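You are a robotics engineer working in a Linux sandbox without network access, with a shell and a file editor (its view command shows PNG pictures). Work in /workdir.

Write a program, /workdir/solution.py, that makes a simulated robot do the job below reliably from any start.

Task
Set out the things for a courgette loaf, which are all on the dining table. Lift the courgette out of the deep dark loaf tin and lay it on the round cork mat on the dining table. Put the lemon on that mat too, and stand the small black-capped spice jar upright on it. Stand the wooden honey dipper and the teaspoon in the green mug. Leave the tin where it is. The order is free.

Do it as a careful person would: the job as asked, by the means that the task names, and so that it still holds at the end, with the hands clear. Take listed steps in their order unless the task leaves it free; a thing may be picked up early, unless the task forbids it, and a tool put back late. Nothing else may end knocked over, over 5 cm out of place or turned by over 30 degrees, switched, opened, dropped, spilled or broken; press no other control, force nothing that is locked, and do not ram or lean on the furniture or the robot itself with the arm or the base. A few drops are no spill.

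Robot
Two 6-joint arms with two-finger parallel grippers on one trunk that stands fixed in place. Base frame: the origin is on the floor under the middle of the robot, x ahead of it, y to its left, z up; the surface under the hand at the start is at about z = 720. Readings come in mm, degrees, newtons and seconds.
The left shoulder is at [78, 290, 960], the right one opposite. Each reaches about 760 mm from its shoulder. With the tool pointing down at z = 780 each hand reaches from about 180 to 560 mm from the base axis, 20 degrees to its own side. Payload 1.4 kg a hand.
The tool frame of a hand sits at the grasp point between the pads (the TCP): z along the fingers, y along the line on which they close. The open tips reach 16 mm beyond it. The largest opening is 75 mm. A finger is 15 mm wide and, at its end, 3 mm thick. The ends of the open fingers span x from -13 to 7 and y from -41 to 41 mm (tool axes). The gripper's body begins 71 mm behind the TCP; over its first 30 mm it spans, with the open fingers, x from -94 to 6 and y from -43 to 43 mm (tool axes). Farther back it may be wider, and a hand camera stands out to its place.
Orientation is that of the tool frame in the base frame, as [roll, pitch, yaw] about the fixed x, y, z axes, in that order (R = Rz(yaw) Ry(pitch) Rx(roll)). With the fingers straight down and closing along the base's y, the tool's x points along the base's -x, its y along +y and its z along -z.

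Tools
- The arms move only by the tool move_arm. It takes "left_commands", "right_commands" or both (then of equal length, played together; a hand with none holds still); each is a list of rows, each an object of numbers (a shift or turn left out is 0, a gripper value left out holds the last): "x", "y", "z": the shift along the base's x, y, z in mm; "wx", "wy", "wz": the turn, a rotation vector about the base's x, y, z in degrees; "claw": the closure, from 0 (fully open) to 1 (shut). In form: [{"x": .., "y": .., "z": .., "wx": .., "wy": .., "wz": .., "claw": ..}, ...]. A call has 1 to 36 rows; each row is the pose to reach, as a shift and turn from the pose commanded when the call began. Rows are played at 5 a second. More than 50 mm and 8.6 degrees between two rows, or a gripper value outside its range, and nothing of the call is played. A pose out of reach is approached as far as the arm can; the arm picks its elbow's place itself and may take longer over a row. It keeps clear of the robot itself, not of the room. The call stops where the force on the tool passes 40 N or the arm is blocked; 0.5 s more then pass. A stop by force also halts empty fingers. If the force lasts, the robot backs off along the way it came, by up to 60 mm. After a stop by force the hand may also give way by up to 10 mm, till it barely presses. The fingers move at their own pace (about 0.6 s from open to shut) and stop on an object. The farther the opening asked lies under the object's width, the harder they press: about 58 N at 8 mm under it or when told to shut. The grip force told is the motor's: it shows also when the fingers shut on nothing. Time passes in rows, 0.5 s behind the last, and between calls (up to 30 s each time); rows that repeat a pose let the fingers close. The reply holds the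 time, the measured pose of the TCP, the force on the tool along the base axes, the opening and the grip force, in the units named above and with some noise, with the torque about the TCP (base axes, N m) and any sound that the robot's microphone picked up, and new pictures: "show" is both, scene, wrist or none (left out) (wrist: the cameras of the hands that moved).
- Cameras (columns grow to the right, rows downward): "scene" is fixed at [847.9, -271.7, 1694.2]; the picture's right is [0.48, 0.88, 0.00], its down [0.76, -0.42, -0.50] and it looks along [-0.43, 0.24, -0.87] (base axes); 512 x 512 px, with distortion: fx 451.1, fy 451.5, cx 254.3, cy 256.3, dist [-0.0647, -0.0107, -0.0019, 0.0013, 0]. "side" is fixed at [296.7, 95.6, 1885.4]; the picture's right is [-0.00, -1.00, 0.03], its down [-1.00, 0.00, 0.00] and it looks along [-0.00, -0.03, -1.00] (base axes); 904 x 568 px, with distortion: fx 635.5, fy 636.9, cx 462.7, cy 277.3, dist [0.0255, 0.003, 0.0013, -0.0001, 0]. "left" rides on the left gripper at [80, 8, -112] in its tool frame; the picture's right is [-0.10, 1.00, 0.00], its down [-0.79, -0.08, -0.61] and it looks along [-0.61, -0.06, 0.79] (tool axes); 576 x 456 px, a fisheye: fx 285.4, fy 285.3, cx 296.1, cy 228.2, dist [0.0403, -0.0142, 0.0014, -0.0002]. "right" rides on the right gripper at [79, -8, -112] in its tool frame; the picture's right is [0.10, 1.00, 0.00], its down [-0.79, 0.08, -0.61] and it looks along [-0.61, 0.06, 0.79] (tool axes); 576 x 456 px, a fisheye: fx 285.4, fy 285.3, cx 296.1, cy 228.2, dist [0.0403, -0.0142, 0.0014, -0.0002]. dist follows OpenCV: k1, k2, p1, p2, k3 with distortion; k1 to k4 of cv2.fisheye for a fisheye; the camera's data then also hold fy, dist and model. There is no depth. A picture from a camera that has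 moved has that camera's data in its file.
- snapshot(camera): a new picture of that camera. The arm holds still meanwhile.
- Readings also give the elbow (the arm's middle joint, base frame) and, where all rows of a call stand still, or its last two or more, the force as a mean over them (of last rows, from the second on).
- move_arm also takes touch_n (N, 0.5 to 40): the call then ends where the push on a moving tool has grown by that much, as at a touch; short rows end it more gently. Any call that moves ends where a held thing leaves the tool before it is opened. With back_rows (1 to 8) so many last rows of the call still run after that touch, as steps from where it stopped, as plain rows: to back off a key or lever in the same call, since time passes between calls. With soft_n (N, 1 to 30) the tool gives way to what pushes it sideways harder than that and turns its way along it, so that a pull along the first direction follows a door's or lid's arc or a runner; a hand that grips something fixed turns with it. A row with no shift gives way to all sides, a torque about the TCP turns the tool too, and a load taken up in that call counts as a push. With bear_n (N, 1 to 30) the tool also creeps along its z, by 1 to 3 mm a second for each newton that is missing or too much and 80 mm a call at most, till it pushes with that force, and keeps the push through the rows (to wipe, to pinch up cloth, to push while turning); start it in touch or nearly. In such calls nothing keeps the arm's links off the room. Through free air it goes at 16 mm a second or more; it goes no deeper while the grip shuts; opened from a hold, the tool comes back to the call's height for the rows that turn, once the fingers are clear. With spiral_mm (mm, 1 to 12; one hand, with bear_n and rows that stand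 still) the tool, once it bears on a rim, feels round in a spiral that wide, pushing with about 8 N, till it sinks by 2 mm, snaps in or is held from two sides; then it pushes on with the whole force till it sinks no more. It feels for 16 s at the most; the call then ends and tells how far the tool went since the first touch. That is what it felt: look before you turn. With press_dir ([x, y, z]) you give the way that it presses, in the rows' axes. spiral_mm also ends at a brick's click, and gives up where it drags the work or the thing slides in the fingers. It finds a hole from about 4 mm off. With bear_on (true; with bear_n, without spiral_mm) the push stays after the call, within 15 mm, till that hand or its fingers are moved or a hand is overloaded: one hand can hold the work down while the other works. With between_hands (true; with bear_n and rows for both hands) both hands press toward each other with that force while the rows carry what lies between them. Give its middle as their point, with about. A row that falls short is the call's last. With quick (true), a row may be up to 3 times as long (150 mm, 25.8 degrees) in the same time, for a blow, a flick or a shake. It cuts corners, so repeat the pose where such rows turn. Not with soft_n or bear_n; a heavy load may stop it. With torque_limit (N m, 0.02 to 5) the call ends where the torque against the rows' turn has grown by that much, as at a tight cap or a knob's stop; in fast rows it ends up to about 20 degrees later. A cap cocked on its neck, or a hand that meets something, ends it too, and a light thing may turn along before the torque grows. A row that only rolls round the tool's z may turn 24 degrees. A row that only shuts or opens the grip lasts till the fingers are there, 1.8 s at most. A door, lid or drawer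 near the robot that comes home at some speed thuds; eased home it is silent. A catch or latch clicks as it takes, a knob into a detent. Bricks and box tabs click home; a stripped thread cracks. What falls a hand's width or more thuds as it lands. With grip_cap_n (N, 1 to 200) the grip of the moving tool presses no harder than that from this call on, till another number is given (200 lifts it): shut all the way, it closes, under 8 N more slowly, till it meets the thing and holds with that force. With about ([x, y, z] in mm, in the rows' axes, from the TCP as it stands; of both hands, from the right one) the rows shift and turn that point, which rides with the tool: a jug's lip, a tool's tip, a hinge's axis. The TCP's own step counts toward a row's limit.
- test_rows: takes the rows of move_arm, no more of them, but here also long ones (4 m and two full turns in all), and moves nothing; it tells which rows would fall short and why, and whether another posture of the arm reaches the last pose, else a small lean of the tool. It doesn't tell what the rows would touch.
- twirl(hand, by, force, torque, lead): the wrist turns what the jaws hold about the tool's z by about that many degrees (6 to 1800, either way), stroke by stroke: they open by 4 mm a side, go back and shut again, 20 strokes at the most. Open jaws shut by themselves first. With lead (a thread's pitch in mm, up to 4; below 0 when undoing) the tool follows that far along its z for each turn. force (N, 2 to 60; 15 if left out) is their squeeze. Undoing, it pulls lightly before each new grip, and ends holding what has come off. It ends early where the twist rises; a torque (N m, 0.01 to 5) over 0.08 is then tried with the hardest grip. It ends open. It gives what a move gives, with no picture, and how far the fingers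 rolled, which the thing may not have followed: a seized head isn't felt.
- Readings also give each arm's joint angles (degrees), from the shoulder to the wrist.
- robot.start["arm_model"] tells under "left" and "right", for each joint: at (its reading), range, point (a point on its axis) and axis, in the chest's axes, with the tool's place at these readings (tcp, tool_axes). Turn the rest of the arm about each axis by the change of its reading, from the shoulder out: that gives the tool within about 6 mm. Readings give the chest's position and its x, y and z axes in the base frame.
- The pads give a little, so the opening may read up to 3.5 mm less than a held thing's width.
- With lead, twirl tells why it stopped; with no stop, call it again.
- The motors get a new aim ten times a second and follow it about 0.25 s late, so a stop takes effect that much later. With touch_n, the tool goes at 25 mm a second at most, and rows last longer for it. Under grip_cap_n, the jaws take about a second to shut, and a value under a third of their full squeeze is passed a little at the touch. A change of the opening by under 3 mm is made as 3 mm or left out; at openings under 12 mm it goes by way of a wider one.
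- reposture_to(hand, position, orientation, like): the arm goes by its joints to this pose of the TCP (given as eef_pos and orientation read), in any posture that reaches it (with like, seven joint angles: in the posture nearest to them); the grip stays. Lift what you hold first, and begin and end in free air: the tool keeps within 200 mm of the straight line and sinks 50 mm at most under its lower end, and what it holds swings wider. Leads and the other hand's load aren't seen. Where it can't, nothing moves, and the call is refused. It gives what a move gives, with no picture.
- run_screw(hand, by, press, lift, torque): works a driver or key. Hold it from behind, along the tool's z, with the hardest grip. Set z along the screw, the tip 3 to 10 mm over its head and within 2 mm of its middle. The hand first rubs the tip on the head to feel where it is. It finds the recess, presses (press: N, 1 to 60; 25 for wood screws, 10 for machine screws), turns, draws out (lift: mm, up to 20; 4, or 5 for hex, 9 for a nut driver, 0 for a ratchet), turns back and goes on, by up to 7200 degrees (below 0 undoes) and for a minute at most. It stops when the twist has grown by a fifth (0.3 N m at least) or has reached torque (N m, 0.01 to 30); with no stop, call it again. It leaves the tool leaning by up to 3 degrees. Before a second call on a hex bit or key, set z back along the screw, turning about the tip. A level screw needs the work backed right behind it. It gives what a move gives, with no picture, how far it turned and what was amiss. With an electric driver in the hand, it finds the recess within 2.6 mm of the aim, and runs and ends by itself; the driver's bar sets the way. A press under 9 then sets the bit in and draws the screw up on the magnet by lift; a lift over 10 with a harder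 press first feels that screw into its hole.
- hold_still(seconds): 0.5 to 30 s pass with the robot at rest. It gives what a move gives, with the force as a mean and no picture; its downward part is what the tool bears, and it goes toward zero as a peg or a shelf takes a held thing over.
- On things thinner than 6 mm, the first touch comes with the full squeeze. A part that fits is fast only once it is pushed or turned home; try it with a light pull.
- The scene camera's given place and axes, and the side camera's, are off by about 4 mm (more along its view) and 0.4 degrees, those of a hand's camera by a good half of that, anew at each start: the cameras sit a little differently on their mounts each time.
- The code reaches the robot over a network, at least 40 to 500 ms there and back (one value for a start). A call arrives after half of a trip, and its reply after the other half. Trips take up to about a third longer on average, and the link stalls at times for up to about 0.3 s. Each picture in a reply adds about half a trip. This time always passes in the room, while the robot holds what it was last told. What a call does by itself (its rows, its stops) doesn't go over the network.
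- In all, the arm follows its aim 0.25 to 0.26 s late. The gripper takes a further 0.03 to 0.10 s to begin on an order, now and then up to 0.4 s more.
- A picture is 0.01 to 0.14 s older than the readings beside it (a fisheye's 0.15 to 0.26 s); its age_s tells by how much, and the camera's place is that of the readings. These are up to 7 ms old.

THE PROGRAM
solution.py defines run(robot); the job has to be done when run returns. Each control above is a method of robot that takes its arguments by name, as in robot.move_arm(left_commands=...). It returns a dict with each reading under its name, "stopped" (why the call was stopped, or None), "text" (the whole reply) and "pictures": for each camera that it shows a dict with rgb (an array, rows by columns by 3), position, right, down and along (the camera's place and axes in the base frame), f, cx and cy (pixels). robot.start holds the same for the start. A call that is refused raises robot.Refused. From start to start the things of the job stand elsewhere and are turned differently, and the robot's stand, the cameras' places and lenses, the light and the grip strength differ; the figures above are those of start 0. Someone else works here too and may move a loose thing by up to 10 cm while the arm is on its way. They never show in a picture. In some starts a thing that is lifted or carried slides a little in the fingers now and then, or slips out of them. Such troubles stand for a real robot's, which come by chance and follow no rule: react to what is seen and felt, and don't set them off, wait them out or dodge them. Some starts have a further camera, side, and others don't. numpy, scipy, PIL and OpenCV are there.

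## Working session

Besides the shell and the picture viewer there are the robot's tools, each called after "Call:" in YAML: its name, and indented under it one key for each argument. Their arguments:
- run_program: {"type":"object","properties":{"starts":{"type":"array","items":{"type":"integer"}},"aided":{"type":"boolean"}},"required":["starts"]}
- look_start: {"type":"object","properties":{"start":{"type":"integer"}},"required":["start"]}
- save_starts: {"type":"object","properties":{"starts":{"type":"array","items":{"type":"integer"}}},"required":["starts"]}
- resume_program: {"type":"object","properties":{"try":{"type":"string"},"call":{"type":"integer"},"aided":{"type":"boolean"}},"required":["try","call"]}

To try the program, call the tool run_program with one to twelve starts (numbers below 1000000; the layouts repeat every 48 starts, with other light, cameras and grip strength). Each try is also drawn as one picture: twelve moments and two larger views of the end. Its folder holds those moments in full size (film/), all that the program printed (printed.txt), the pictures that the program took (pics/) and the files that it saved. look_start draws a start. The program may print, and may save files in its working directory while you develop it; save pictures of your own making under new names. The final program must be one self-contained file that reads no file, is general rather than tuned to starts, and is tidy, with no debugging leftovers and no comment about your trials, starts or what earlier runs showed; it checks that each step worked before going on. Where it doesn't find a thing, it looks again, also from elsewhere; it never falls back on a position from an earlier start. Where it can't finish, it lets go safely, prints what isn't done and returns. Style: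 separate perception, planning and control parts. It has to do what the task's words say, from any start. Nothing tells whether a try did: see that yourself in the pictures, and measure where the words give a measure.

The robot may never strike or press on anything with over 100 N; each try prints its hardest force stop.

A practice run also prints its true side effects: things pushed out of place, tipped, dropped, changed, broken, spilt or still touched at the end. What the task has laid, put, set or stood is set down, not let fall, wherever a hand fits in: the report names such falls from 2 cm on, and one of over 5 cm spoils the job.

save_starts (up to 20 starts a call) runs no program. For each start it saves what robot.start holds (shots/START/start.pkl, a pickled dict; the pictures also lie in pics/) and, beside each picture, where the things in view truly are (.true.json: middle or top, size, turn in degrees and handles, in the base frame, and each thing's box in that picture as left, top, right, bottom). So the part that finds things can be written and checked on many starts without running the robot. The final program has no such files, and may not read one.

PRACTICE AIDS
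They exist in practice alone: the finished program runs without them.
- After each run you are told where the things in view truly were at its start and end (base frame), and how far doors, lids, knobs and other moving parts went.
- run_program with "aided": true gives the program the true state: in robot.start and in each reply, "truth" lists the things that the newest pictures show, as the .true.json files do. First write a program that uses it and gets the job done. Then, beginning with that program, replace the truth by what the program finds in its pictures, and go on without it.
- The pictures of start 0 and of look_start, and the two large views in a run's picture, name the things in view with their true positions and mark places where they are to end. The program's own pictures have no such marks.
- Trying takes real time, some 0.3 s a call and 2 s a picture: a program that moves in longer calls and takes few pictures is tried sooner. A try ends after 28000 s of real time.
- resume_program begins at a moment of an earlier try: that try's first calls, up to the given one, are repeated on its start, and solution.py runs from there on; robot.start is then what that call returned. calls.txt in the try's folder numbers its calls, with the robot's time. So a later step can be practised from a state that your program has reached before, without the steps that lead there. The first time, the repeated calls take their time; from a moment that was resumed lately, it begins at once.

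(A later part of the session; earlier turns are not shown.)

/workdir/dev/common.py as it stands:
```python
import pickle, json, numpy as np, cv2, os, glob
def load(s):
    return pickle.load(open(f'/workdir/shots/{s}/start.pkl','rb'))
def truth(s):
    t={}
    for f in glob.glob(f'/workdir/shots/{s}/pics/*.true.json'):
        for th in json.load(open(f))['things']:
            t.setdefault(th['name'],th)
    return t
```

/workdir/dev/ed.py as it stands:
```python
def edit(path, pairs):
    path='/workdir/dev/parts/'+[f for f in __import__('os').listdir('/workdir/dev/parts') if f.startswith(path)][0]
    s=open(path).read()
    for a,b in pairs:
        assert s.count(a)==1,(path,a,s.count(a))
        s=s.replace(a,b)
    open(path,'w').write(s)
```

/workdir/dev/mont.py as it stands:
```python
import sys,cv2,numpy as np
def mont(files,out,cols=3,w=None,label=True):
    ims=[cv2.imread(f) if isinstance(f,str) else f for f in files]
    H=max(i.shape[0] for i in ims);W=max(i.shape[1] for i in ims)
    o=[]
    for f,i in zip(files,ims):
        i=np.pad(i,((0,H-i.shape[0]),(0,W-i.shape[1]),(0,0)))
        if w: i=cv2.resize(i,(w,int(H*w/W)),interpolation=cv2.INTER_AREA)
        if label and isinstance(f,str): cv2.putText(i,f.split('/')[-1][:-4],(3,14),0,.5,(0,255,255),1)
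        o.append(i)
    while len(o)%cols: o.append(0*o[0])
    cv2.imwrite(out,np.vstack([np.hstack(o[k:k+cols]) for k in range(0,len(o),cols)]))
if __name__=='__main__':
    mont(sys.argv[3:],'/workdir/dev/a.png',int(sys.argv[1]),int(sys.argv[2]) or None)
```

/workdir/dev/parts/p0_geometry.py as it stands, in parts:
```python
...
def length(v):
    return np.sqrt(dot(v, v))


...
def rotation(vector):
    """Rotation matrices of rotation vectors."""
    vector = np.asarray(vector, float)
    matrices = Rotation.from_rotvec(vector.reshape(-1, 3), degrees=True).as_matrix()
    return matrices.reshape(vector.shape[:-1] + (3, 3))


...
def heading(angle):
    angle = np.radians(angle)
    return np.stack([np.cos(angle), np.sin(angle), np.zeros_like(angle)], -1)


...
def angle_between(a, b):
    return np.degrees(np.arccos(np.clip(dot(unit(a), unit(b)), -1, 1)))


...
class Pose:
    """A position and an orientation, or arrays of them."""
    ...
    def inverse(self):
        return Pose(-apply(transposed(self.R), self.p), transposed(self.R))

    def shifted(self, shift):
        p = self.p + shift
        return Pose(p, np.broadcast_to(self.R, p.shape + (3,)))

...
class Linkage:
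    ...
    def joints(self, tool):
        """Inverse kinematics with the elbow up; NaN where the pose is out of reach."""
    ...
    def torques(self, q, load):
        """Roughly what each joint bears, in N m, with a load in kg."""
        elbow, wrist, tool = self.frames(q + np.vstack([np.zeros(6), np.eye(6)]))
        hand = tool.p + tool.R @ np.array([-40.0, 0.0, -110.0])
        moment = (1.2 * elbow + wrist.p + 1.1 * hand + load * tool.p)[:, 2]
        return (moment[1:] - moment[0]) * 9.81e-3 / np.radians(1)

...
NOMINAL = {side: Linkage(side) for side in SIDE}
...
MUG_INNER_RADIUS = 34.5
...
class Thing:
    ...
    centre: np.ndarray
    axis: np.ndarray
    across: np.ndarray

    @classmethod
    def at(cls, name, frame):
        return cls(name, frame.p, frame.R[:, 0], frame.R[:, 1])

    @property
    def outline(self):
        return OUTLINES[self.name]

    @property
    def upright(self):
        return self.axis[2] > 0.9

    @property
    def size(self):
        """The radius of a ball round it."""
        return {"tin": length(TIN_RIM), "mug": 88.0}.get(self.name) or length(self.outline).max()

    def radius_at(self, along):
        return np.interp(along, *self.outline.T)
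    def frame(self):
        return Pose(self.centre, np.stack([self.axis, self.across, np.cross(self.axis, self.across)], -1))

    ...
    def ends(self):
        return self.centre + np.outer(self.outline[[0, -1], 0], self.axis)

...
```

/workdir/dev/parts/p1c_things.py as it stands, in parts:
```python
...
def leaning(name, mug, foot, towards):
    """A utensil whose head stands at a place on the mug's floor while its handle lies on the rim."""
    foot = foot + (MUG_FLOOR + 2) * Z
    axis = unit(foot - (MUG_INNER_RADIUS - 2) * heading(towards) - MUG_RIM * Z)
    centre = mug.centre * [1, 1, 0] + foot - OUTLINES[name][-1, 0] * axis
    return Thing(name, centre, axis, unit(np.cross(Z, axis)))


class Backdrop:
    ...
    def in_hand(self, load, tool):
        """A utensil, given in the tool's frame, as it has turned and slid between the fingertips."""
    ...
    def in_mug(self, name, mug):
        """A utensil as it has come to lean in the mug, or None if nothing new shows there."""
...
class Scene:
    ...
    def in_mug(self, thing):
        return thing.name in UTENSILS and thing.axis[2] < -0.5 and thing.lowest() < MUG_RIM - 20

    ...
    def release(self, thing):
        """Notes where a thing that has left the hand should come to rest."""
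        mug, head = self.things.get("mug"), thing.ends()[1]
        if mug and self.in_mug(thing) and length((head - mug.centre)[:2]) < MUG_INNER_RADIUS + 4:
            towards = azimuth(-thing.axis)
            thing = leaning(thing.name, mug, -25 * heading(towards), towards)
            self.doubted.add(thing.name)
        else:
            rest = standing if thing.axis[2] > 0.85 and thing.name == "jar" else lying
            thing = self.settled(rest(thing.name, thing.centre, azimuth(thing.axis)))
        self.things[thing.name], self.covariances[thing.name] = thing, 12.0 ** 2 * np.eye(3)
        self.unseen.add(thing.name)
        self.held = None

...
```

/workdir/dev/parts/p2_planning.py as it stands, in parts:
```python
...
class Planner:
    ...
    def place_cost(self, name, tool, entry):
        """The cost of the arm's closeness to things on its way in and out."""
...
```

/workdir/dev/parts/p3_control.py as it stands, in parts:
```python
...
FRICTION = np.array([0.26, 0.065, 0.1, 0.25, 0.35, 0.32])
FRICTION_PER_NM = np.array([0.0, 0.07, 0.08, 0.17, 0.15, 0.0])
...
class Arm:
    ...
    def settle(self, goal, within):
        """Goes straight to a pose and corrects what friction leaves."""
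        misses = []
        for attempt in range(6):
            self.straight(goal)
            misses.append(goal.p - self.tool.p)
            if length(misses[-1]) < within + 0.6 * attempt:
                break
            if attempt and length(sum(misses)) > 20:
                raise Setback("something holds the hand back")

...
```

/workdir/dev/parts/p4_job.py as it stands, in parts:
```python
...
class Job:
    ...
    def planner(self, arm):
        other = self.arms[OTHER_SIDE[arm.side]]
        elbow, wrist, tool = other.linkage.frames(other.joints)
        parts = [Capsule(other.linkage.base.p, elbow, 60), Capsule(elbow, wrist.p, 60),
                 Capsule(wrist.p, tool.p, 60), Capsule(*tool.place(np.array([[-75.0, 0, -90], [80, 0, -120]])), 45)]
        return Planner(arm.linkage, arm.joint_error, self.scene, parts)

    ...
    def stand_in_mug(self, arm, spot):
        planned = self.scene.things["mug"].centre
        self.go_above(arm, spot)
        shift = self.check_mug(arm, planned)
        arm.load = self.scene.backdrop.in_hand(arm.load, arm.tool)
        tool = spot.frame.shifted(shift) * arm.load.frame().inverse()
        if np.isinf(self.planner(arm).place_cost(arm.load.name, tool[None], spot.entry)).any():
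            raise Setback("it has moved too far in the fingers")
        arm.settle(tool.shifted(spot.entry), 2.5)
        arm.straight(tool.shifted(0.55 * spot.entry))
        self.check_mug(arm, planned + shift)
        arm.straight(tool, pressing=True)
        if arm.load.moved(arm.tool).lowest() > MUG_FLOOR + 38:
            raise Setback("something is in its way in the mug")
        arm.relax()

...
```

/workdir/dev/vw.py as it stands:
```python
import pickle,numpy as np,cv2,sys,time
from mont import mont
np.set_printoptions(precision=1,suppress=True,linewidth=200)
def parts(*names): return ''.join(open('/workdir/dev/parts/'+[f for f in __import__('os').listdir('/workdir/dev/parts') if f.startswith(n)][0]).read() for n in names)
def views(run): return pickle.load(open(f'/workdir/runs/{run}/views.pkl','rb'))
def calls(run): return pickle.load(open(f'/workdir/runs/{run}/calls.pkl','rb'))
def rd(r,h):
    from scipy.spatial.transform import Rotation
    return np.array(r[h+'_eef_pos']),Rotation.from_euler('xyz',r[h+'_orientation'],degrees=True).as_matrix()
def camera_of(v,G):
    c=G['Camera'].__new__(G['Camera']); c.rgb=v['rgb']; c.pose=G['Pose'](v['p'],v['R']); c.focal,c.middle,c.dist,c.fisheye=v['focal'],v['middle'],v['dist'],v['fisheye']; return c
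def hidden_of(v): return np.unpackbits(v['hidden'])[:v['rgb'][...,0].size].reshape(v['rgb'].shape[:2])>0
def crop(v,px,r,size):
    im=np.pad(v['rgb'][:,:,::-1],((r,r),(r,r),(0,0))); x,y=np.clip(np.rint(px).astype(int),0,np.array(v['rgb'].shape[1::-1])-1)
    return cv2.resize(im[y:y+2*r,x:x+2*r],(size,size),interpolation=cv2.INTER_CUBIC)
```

```bash
cd /workdir/dev; cat > t65.py <<'EOF'
from vw import *
exec(parts('p0','p3').split('class Setback')[0])
np.set_printoptions(precision=2,suppress=True,linewidth=220,sign=' ',floatmode='fixed')
run,side=sys.argv[1:3]
st,C=calls(run); p,R=rd(st,side); q0=NOMINAL[side].joints(Pose(p,R)); c0=q0
for i,(k,a,r) in enumerate(C,1):
    rows=a.get(side+'_commands') if k=='move_arm' else None
    if not rows: continue
    def at(row):
        l=np.array([row.get(k,0) for k in ('x','y','z','wx','wy','wz')],float); return p+l[:3],rotation(l[3:])@R
    cs=np.array([c0]+[NOMINAL[side].joints(Pose(*at(x))) for x in rows]); p,R=at(rows[-1])
    mp,mR=rd(r,side); q=NOMINAL[side].joints(Pose(mp,mR)); c=cs[-1]
    band=FRICTION+FRICTION_PER_NM*np.abs(NOMINAL[side].torques(q,0.))
    if int(sys.argv[3])<=i<=int(sys.argv[4]): print('%3d %2d'%(i,len(rows)),'dc',np.clip(c-c0,-9,9),'dq',np.clip(q-q0,-9,9),'lag',c-q,'band',band[[1,2,3]])
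    q0,c0=q,c
    if r['stopped'] or 'bear_n' in a: p,R=mp,mR; c0=q
EOF
python3 t65.py 014_start18 right 10 62; echo; python3 t65.py 014_start14 right 15 40
```

```text
 11 15 dc [ 9.00  9.00 -9.00 -9.00 -9.00  9.00] dq [ 9.00  9.00 -9.00 -9.00 -9.00  9.00] lag [ 0.50  0.83 -0.51 -0.05 -0.39  0.63] band [ 0.81  0.51  0.25]
 13  8 dc [ 9.00  9.00 -9.00  4.67  2.47  9.00] dq [ 9.00  9.00 -9.00  3.92  1.70  9.00] lag [ 0.28  1.68 -2.01  0.70  0.37  0.33] band [ 0.91  0.53  0.27]
 15  9 dc [ 5.01 -9.00  9.00  2.65  0.82 -9.00] dq [ 5.25 -9.00  9.00  2.77  1.06 -9.00] lag [ 0.04 -0.38 -0.44  0.57  0.13 -0.44] band [ 0.71  0.48  0.30]
 17 19 dc [ 9.00  9.00 -9.00 -9.00  9.00 -9.00] dq [ 9.00  9.00 -9.00 -9.00  9.00 -9.00] lag [ 0.07  0.47  0.83 -0.66  0.18 -0.49] band [ 0.93  0.53  0.29]
 19  7 dc [ 0.71  5.38  0.45 -5.30  0.06  1.39] dq [ 0.48  5.07  1.44 -5.57  0.13  0.42] lag [ 0.31  0.78 -0.16 -0.39  0.11  0.48] band [ 0.95  0.51  0.29]
 20  5 dc [ 0.24 -2.05 -1.10 -0.03 -0.19  0.65] dq [ 0.31 -0.14 -1.13 -0.45 -0.04  0.66] lag [ 0.23 -1.13 -0.13  0.04 -0.05  0.48] band [ 0.95  0.52  0.30]
 21  2 dc [ 0.00  0.00  0.00  0.00  0.00  0.00] dq [-0.03 -0.38  0.13 -0.24 -0.00  0.05] lag [ 0.26 -0.74 -0.26  0.28 -0.04  0.43] band [ 0.95  0.52  0.30]
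 22  9 dc [-1.83 -8.53  1.57  7.51 -0.96 -2.02] dq [-1.37 -8.48  1.87  7.45 -0.85 -1.54] lag [-0.21 -0.80 -0.56  0.33 -0.16 -0.06] band [ 0.91  0.53  0.29]
 23 24 dc [-9.00 -9.00  9.00  9.00  8.05  9.00] dq [-9.00 -9.00  9.00  9.00  7.71  9.00] lag [ 0.02 -0.33  0.56 -0.09  0.19  0.50] band [ 0.38  0.52  0.28]
 28 25 dc [ 9.00  9.00 -9.00 -9.00 -7.78 -9.00] dq [ 9.00  9.00 -9.00 -9.00 -7.53 -9.00] lag [ 0.27  0.53  0.93 -0.45 -0.06 -0.01] band [ 0.94  0.53  0.29]
 30  6 dc [ 0.56  4.94 -2.32 -3.76  0.79  1.30] dq [ 0.56  4.81 -1.17 -3.67  0.42  1.02] lag [ 0.28  0.66 -0.21 -0.54  0.31  0.26] band [ 0.96  0.52  0.29]
 31  4 dc [ 0.01 -1.94  1.09 -0.16  0.25 -0.43] dq [ 0.15 -0.29  0.50 -0.75  0.37 -0.26] lag [ 0.13 -0.98  0.38  0.05  0.19  0.09] band [ 0.96  0.52  0.29]
 32  3 dc [-0.59 -0.41 -0.73  0.88 -0.48  0.43] dq [-0.28 -0.21 -0.50  1.28 -0.07  0.32] lag [-0.19 -1.18  0.15 -0.36 -0.22  0.20] band [ 0.96  0.52  0.29]
 34  7 dc [ 0.67  6.90 -3.09 -2.89  0.39  0.55] dq [ 0.32  5.41 -3.51 -2.26 -0.01  0.46] lag [ 0.17  0.31  0.57 -0.99  0.18  0.29] band [ 0.98  0.52  0.29]
 36  8 dc [ 0.00  0.00  0.00  0.00  0.00  0.00] dq [ 0.17  0.11 -0.22  0.09  0.04  0.16] lag [-0.00  0.19  0.79 -1.09  0.14  0.13] band [ 0.98  0.52  0.29]
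 37 13 dc [-0.45 -5.90 -9.00  9.00 -0.10 -0.44] dq [-0.36 -4.38 -9.00  9.00 -0.14 -0.15] lag [-0.09 -1.33 -2.06  0.79  0.18 -0.16] band [ 0.97  0.53  0.29]
 38  4 dc [ 0.25 -0.22 -2.29  1.22  0.11  0.17] dq [ 0.12 -0.03 -4.07  2.49  0.15  0.05] lag [ 0.04 -1.52 -0.29 -0.48  0.14 -0.04] band [ 0.97  0.54  0.29]
 41 20 dc [-9.00 -9.00  9.00 -9.00  9.00  9.00] dq [-9.00 -9.00  9.00 -9.00  9.00  9.00] lag [-0.17  0.22 -0.25 -0.40  0.20  0.08] band [ 0.84  0.50  0.30]
 44  4 dc [-0.44  1.77  0.87 -2.70 -0.70 -0.66] dq [-0.20  1.93  0.92 -2.35 -0.03 -0.10] lag [-0.41  0.06 -0.30 -0.75 -0.47 -0.48] band [ 0.85  0.49  0.30]
 45  3 dc [-0.24  0.65 -0.54 -1.47 -0.67 -0.56] dq [-0.37  0.94 -0.12 -1.15 -0.83 -0.56] lag [-0.28 -0.23 -0.72 -1.07 -0.31 -0.48] band [ 0.85  0.49  0.30]
 46  3 dc [ 0.56  0.61  1.04 -1.43  0.70 -0.03] dq [ 0.32  0.40  0.46 -1.78  0.20 -0.37] lag [-0.03 -0.01 -0.14 -0.72  0.19 -0.14] band [ 0.85  0.48  0.30]
 47  3 dc [-0.25  0.83  0.48 -0.76 -0.09  0.97] dq [-0.17  0.75  0.48 -0.81 -0.02  0.32] lag [-0.11  0.07 -0.14 -0.67  0.11  0.51] band [ 0.85  0.48  0.30]
 48  3 dc [ 0.01  0.92 -0.32 -1.05 -0.05  0.05] dq [ 0.02  0.81  0.12 -1.12 -0.04  0.22] lag [-0.13  0.18 -0.58 -0.60  0.11  0.34] band [ 0.86  0.48  0.30]
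 49  3 dc [-0.02  0.93  0.14 -1.01  0.11 -0.68] dq [-0.05  0.17 -0.04 -0.14  0.09 -0.05] lag [-0.10  0.94 -0.40 -1.47  0.13 -0.30] band [ 0.86  0.48  0.30]
 50  1 dc [ 0.25 -1.91  0.39  1.25  0.06  0.43] dq [ 0.03 -0.14  0.10 -0.06  0.01  0.02] lag [ 0.12 -0.82 -0.11 -0.17  0.18  0.11] band [ 0.86  0.48  0.30]
 51  2 dc [ 0.00  0.00  0.00  0.00  0.00  0.00] dq [ 0.01  0.00 -0.00  0.00  0.00  0.01] lag [ 0.11 -0.82 -0.11 -0.17  0.18  0.10] band [ 0.86  0.48  0.30]
 52  9 dc [ 0.52 -9.00  2.37  8.23  0.25  0.56] dq [ 0.39 -9.00  1.34  8.33 -0.03  0.28] lag [ 0.24 -1.41  0.92 -0.27  0.45  0.39] band [ 0.81  0.51  0.30]
 55 15 dc [ 9.00  1.53  4.76  9.00 -9.00 -9.00] dq [ 9.00 -0.28  4.95  9.00 -9.00 -9.00] lag [ 0.18  0.40  0.73 -0.41 -0.46 -0.29] band [ 0.74  0.43  0.32]
 57  6 dc [ 2.26  2.79  4.66 -7.05  0.47 -0.25] dq [ 2.10  2.66  4.94 -7.24 -0.10 -0.35] lag [ 0.35  0.54  0.45 -0.22  0.11 -0.19] band [ 0.74  0.40  0.32]
 59  5 dc [ 1.69  2.61  2.98 -5.79 -0.12  1.47] dq [ 1.77  2.26  3.12 -5.49  0.11  1.08] lag [ 0.27  0.89  0.32 -0.52 -0.12  0.20] band [ 0.73  0.38  0.32]
 60  3 dc [-0.29  0.40 -0.79 -0.26 -0.57 -0.54] dq [-0.16  0.79 -0.40 -0.26 -0.52 -0.31] lag [ 0.14  0.51 -0.07 -0.51 -0.17 -0.03] band [ 0.74  0.38  0.32]
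 62  8 dc [ 0.00  0.00  0.00  0.00  0.00  0.00] dq [-0.01  0.08 -0.17  0.39 -0.30  0.03] lag [ 0.15  0.43  0.10 -0.90  0.13 -0.06] band [ 0.74  0.38  0.32]

 15  9 dc [ 5.19 -9.00  9.00  2.44  0.82 -9.00] dq [ 5.20 -9.00  9.00  2.89  0.94 -9.00] lag [ 0.11 -1.14  0.87 -0.17  0.25 -0.17] band [ 0.72  0.49  0.30]
 17 19 dc [ 9.00  9.00 -9.00 -9.00  9.00 -9.00] dq [ 9.00  9.00 -9.00 -9.00  9.00 -9.00] lag [-0.06  0.48  0.81 -0.61  0.16 -0.75] band [ 0.95  0.53  0.30]
 19  6 dc [ 0.73  5.53 -4.35 -3.02 -0.60  1.12] dq [ 0.56  5.60 -3.82 -2.70 -0.19  0.06] lag [ 0.11  0.41  0.28 -0.93 -0.25  0.30] band [ 0.98  0.53  0.31]
 21  5 dc [ 0.59  5.07 -3.48 -2.02  0.51  0.91] dq [ 0.63  5.13 -3.66 -2.26  0.20  0.95] lag [ 0.07  0.36  0.46 -0.69  0.06  0.26] band [ 1.00  0.53  0.31]
 22  4 dc [-0.52 -1.99  1.05  0.92 -0.31 -0.16] dq [-0.29 -0.45  0.75 -0.25 -0.05  0.09] lag [-0.15 -1.18  0.76  0.49 -0.21  0.01] band [ 1.00  0.53  0.31]
 24  8 dc [ 0.00  0.00  0.00  0.00  0.00  0.00] dq [ 0.01 -0.65  0.68  0.57 -0.06  0.07] lag [-0.16 -0.53  0.08 -0.09 -0.14 -0.06] band [ 1.00  0.53  0.31]
 25 13 dc [-0.22 -1.71 -9.00  9.00 -0.06 -0.63] dq [-0.32 -2.12 -9.00  9.00 -0.08 -0.51] lag [-0.07 -0.12 -0.95 -0.10 -0.12 -0.18] band [ 1.00  0.54  0.30]
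 26  3 dc [ 0.52 -1.54  1.16 -0.25  0.18  0.64] dq [ 0.34 -0.37  1.18 -0.15  0.20  0.28] lag [ 0.12 -1.29 -0.96 -0.20 -0.14  0.18] band [ 0.99  0.54  0.30]
 29 21 dc [-9.00 -9.00  9.00 -9.00  9.00  9.00] dq [-9.00 -9.00  9.00 -9.00  9.00  9.00] lag [-0.10  0.15 -0.60 -1.00 -0.51  0.20] band [ 0.89  0.51  0.31]
 32  4 dc [-0.83  1.84 -0.69 -2.42 -1.00 -0.75] dq [-0.74  2.12 -0.67 -1.83 -1.02 -0.29] lag [-0.18 -0.13 -0.63 -1.59 -0.49 -0.27] band [ 0.90  0.51  0.31]
 33  3 dc [-0.08  0.51  1.43 -1.53  0.11 -0.24] dq [-0.08  0.34  1.13 -2.29 -0.03 -0.01] lag [-0.18  0.05 -0.33 -0.83 -0.35 -0.50] band [ 0.90  0.51  0.31]
 34  3 dc [ 0.02  0.85 -0.37 -0.81  0.23 -0.23] dq [-0.06  0.94 -0.14 -0.21  0.01 -0.48] lag [-0.10 -0.04 -0.55 -1.44 -0.13 -0.24] band [ 0.90  0.50  0.31]
 35  3 dc [ 0.28  0.73  0.43 -1.21  0.21  1.06] dq [ 0.08  0.40  0.19 -1.49 -0.01  0.44] lag [ 0.10  0.30 -0.31 -1.16  0.09  0.38] band [ 0.91  0.50  0.32]
 36  3 dc [-0.01  0.74  0.88 -0.93  0.23 -0.58] dq [ 0.09  0.53  0.99 -1.25  0.17 -0.04] lag [ 0.01  0.51 -0.42 -0.84  0.15 -0.17] band [ 0.90  0.50  0.31]
 37  3 dc [-0.09  0.92 -0.51 -1.05 -0.42 -0.12] dq [-0.04  0.14 -0.15  0.01 -0.01 -0.03] lag [-0.05  1.28 -0.77 -1.90 -0.26 -0.25] band [ 0.91  0.50  0.31]
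 38  1 dc [ 0.43 -1.79  1.01  0.91  0.40  0.54] dq [ 0.14 -0.33  0.40 -0.37 -0.06  0.06] lag [ 0.24 -0.19 -0.16 -0.63  0.21  0.23] band [ 0.90  0.50  0.32]
 39  2 dc [ 0.00  0.00  0.00  0.00  0.00  0.00] dq [-0.07  0.08  0.02 -0.03  0.13  0.02] lag [ 0.32 -0.26 -0.18 -0.60  0.08  0.21] band [ 0.90  0.50  0.32]
 40  9 dc [-0.43 -9.00  4.82  6.48 -0.39 -0.54] dq [-0.05 -9.00  4.10  5.56  0.04 -0.03] lag [-0.07 -0.93  0.54  0.31 -0.35 -0.30] band [ 0.85  0.52  0.32]
```

```bash
cd /workdir/dev; python3 - <<'EOF'
from ed import edit
edit('p3',[
("""            if attempt and length(sum(misses)) > 20:
""","""            if attempt > 1 and length(sum(misses[-3:])) > 30:
"""),
])
edit('p4',[
("""        arm.load = self.scene.backdrop.in_hand(arm.load, arm.tool)
        tool = spot.frame.shifted(shift) * arm.load.frame().inverse()
        if np.isinf(self.planner(arm).place_cost(arm.load.name, tool[None], spot.entry)).any():
""","""        before, arm.load = arm.load, self.scene.backdrop.in_hand(arm.load, arm.tool)
        tool = spot.frame.shifted(shift) * before.frame().inverse()
        tool = tool.shifted(tool.R @ (before.head - arm.load.head))
        if angle_between(before.axis, arm.load.axis) > 15 or np.isinf(
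                self.planner(arm).place_cost(before.name, tool, spot.entry)):
"""),
])
edit('p0',[
("""    @property
    def size(self):""","""    @property
    def head(self):
        \"\"\"The middle of a utensil's head.\"\"\"
        return self.centre + 50 * self.axis

    @property
    def size(self):"""),
])
edit('p1c_th',[
("""        mug, head = self.things.get("mug"), thing.ends()[1]
        if mug and self.in_mug(thing) and length((head - mug.centre)[:2]) < MUG_INNER_RADIUS + 4:
""","""        if self.in_mug(thing) and length((thing.head - self.things["mug"].centre)[:2]) < MUG_INNER_RADIUS + 4:
"""),
("thing = leaning(thing.name, mug, -25 * heading(towards), towards)",'thing = leaning(thing.name, self.things["mug"], -25 * heading(towards), towards)'),
])
EOF
cat tp.py
```

```text
import sys,time
from common import *
src=open('parts/p0_geometry.py').read()+open('parts/p2_planning.py').read()
exec(src)
np.set_printoptions(precision=0,suppress=True,linewidth=200)
NAMES={'courgette':'courgette','lemon':'lemon','honey dipper':'dipper','teaspoon':'spoon'}
class Sc:
    looks=0
    def __init__(s,t):
        s.things={}
        for k,n in NAMES.items(): s.things[n]=lying(n,t[k]['centre'],t[k]['yaw'],724 if n=='courgette' else 720)
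        c=np.array(t['loaf tin']['centre']); s.things['tin']=lying('tin',c,-90.)
        s.tc=c[:2]+[359,-110]
        s.things['orange']=standing('orange',c[:2]+[330,-60])
        s.things['mat']=standing('mat',t['round place mat']['centre']); s.things['jar']=standing('jar',t['jar of cinnamon']['centre'])
        m=t['stoneware mug']; s.things['mug']=standing('mug',np.array(m['centre'])-19.5*heading(m['yaw']),m['yaw'])
    def in_tin(s,t): return (np.abs((t.centre-s.things['tin'].centre)@s.things['tin'].frame().R)[:2]<[115,55]).all()
    def support(s,t): return 724 if s.in_tin(t) else 726 if length((t.centre-s.things['mat'].centre)[:2])<180 else 720
    def edge_room(s,xy): return 567-length(xy-s.tc)
if __name__=='__main__':
  for s in eval(sys.argv[1]):
    sc=Sc(truth(s)); line='%2d'%s; t0=time.time()
    for n,side in (('courgette','right'),('lemon','right'),('jar','right'),('spoon','left'),('dipper','left')):
      for h in (side,'left' if side=='right' else 'right'):
        P=Planner(NOMINAL[h],np.zeros(6),sc); th=sc.things[n]; G=P.grasps(th)
        g,sp,c=P.pick_and_place(th,G,P.goal_spots(th))
        if g is None: line+=' | %s%s NONE g%d %.1f'%(n[:3],h[0],len(G),G.cost.min(initial=99)); continue
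        a=g.hold.R[0]; skew=np.degrees(np.arcsin(g.tool.R[:,1]@th.axis))
        line+=' | %s %4.1f(%4.1f)'%(n[:3],c,g.cost)
        if abs(skew)>10: line+=' SK%.0f'%skew
        if n in UTENSILS: line+=' a%4.0f s%3.0f'%(np.degrees(np.arctan2(a[0],a[2])),g.hold.p[0])
        sc.things[n]=Thing.at(n,sp.frame)
        if n in UTENSILS:
            m=sc.things['mug'].centre; d=-unit(sp.frame.R[:,0]*[1,1,0]); ax=-unit(Z+.5*d); tip=m*[1,1,0]+728*Z-12*d
            sc.things[n]=Thing(n,tip-70*ax,ax,np.cross(Z,d))
        break
    print(line,'%.0fs'%(time.time()-t0),flush=True)
```

```bash
cd /workdir; ls; ls dev dev/parts; wc -l dev/parts/*; cat dev/build.sh
```

```text
__pycache__
dev
pics
runs
shots
solution.py
start0
dev:
a.png
all.txt
b.png
build.sh
colours.pkl
common.py
data.py
ed.py
exp1.py
fit0.pkl
fit1.pkl
geo.py
inmug.py
load0.pkl
load1.pkl
loads.pkl
m_scene0.png
m_scene1.png
m_side0.png
m_side1.png
mont.py
mugs.pkl
mugs2.pkl
o1.txt
o2.txt
parts
parts_before_014
parts_v1
probe1.py
probe2.py
probe3.py
probe4.py
probe_lib.py
reg.py
reg_004_start1.pkl
reg_005_start1.pkl
reg_006_start10.pkl
reg_007_start1.pkl
reg_007_start10.pkl
reg_007_start3.pkl
rep0.pkl
rep1.pkl
t1.py
t10.py
t11.py
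t2.py
t20.py
t21.py
t22.py
t23.py
t24.py
t25.py
t26.py
t3.py
t30.py
t31.py
t32.py
t33.py
t34.py
t35.py
t36.py
t37.py
t38.py
t39.py
t4.py
t40.py
t41.py
t42.py
t43.py
t44.py
t45.py
t46.py
t47.py
t48.py
t49.py
t5.py
t50.py
t51.py
t52.py
t53.py
t54.py
t55.py
t56.py
t57.py
t58.py
t59.py
t6.py
t60.py
t61.py
t62.py
t63.py
t64.py
t65.py
t7.py
t8.py
t9.py
tb.py
tb2.py
tc.py
tp.py
vw.py

dev/parts:
p0_geometry.py
p1a_calibration.py
p1b_masks.py
p1c_stub.py
p1c_things.py
p2_planning.py
p3_control.py
p4_job.py
z_log.py
   462 dev/parts/p0_geometry.py
   317 dev/parts/p1a_calibration.py
    33 dev/parts/p1b_masks.py
    70 dev/parts/p1c_stub.py
   522 dev/parts/p1c_things.py
   413 dev/parts/p2_planning.py
   153 dev/parts/p3_control.py
   297 dev/parts/p4_job.py
   135 dev/parts/z_log.py
  2402 total
#!/bin/bash
# usage: build.sh stub|dev|final
cd /workdir/dev/parts
case $1 in
 stub) cat p0_geometry.py p1a_calibration.py p1b_masks.py p1c_stub.py p2_planning.py p3_control.py p4_job.py z_log.py;;
 dev) cat p0_geometry.py p1a_calibration.py p1b_masks.py p1c_things.py p2_planning.py p3_control.py p4_job.py z_log.py;;
 final) cat p0_geometry.py p1a_calibration.py p1b_masks.py p1c_things.py p2_planning.py p3_control.py p4_job.py;;
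esac > /workdir/solution.py
python3 -m py_compile /workdir/solution.py && wc /workdir/solution.py
```

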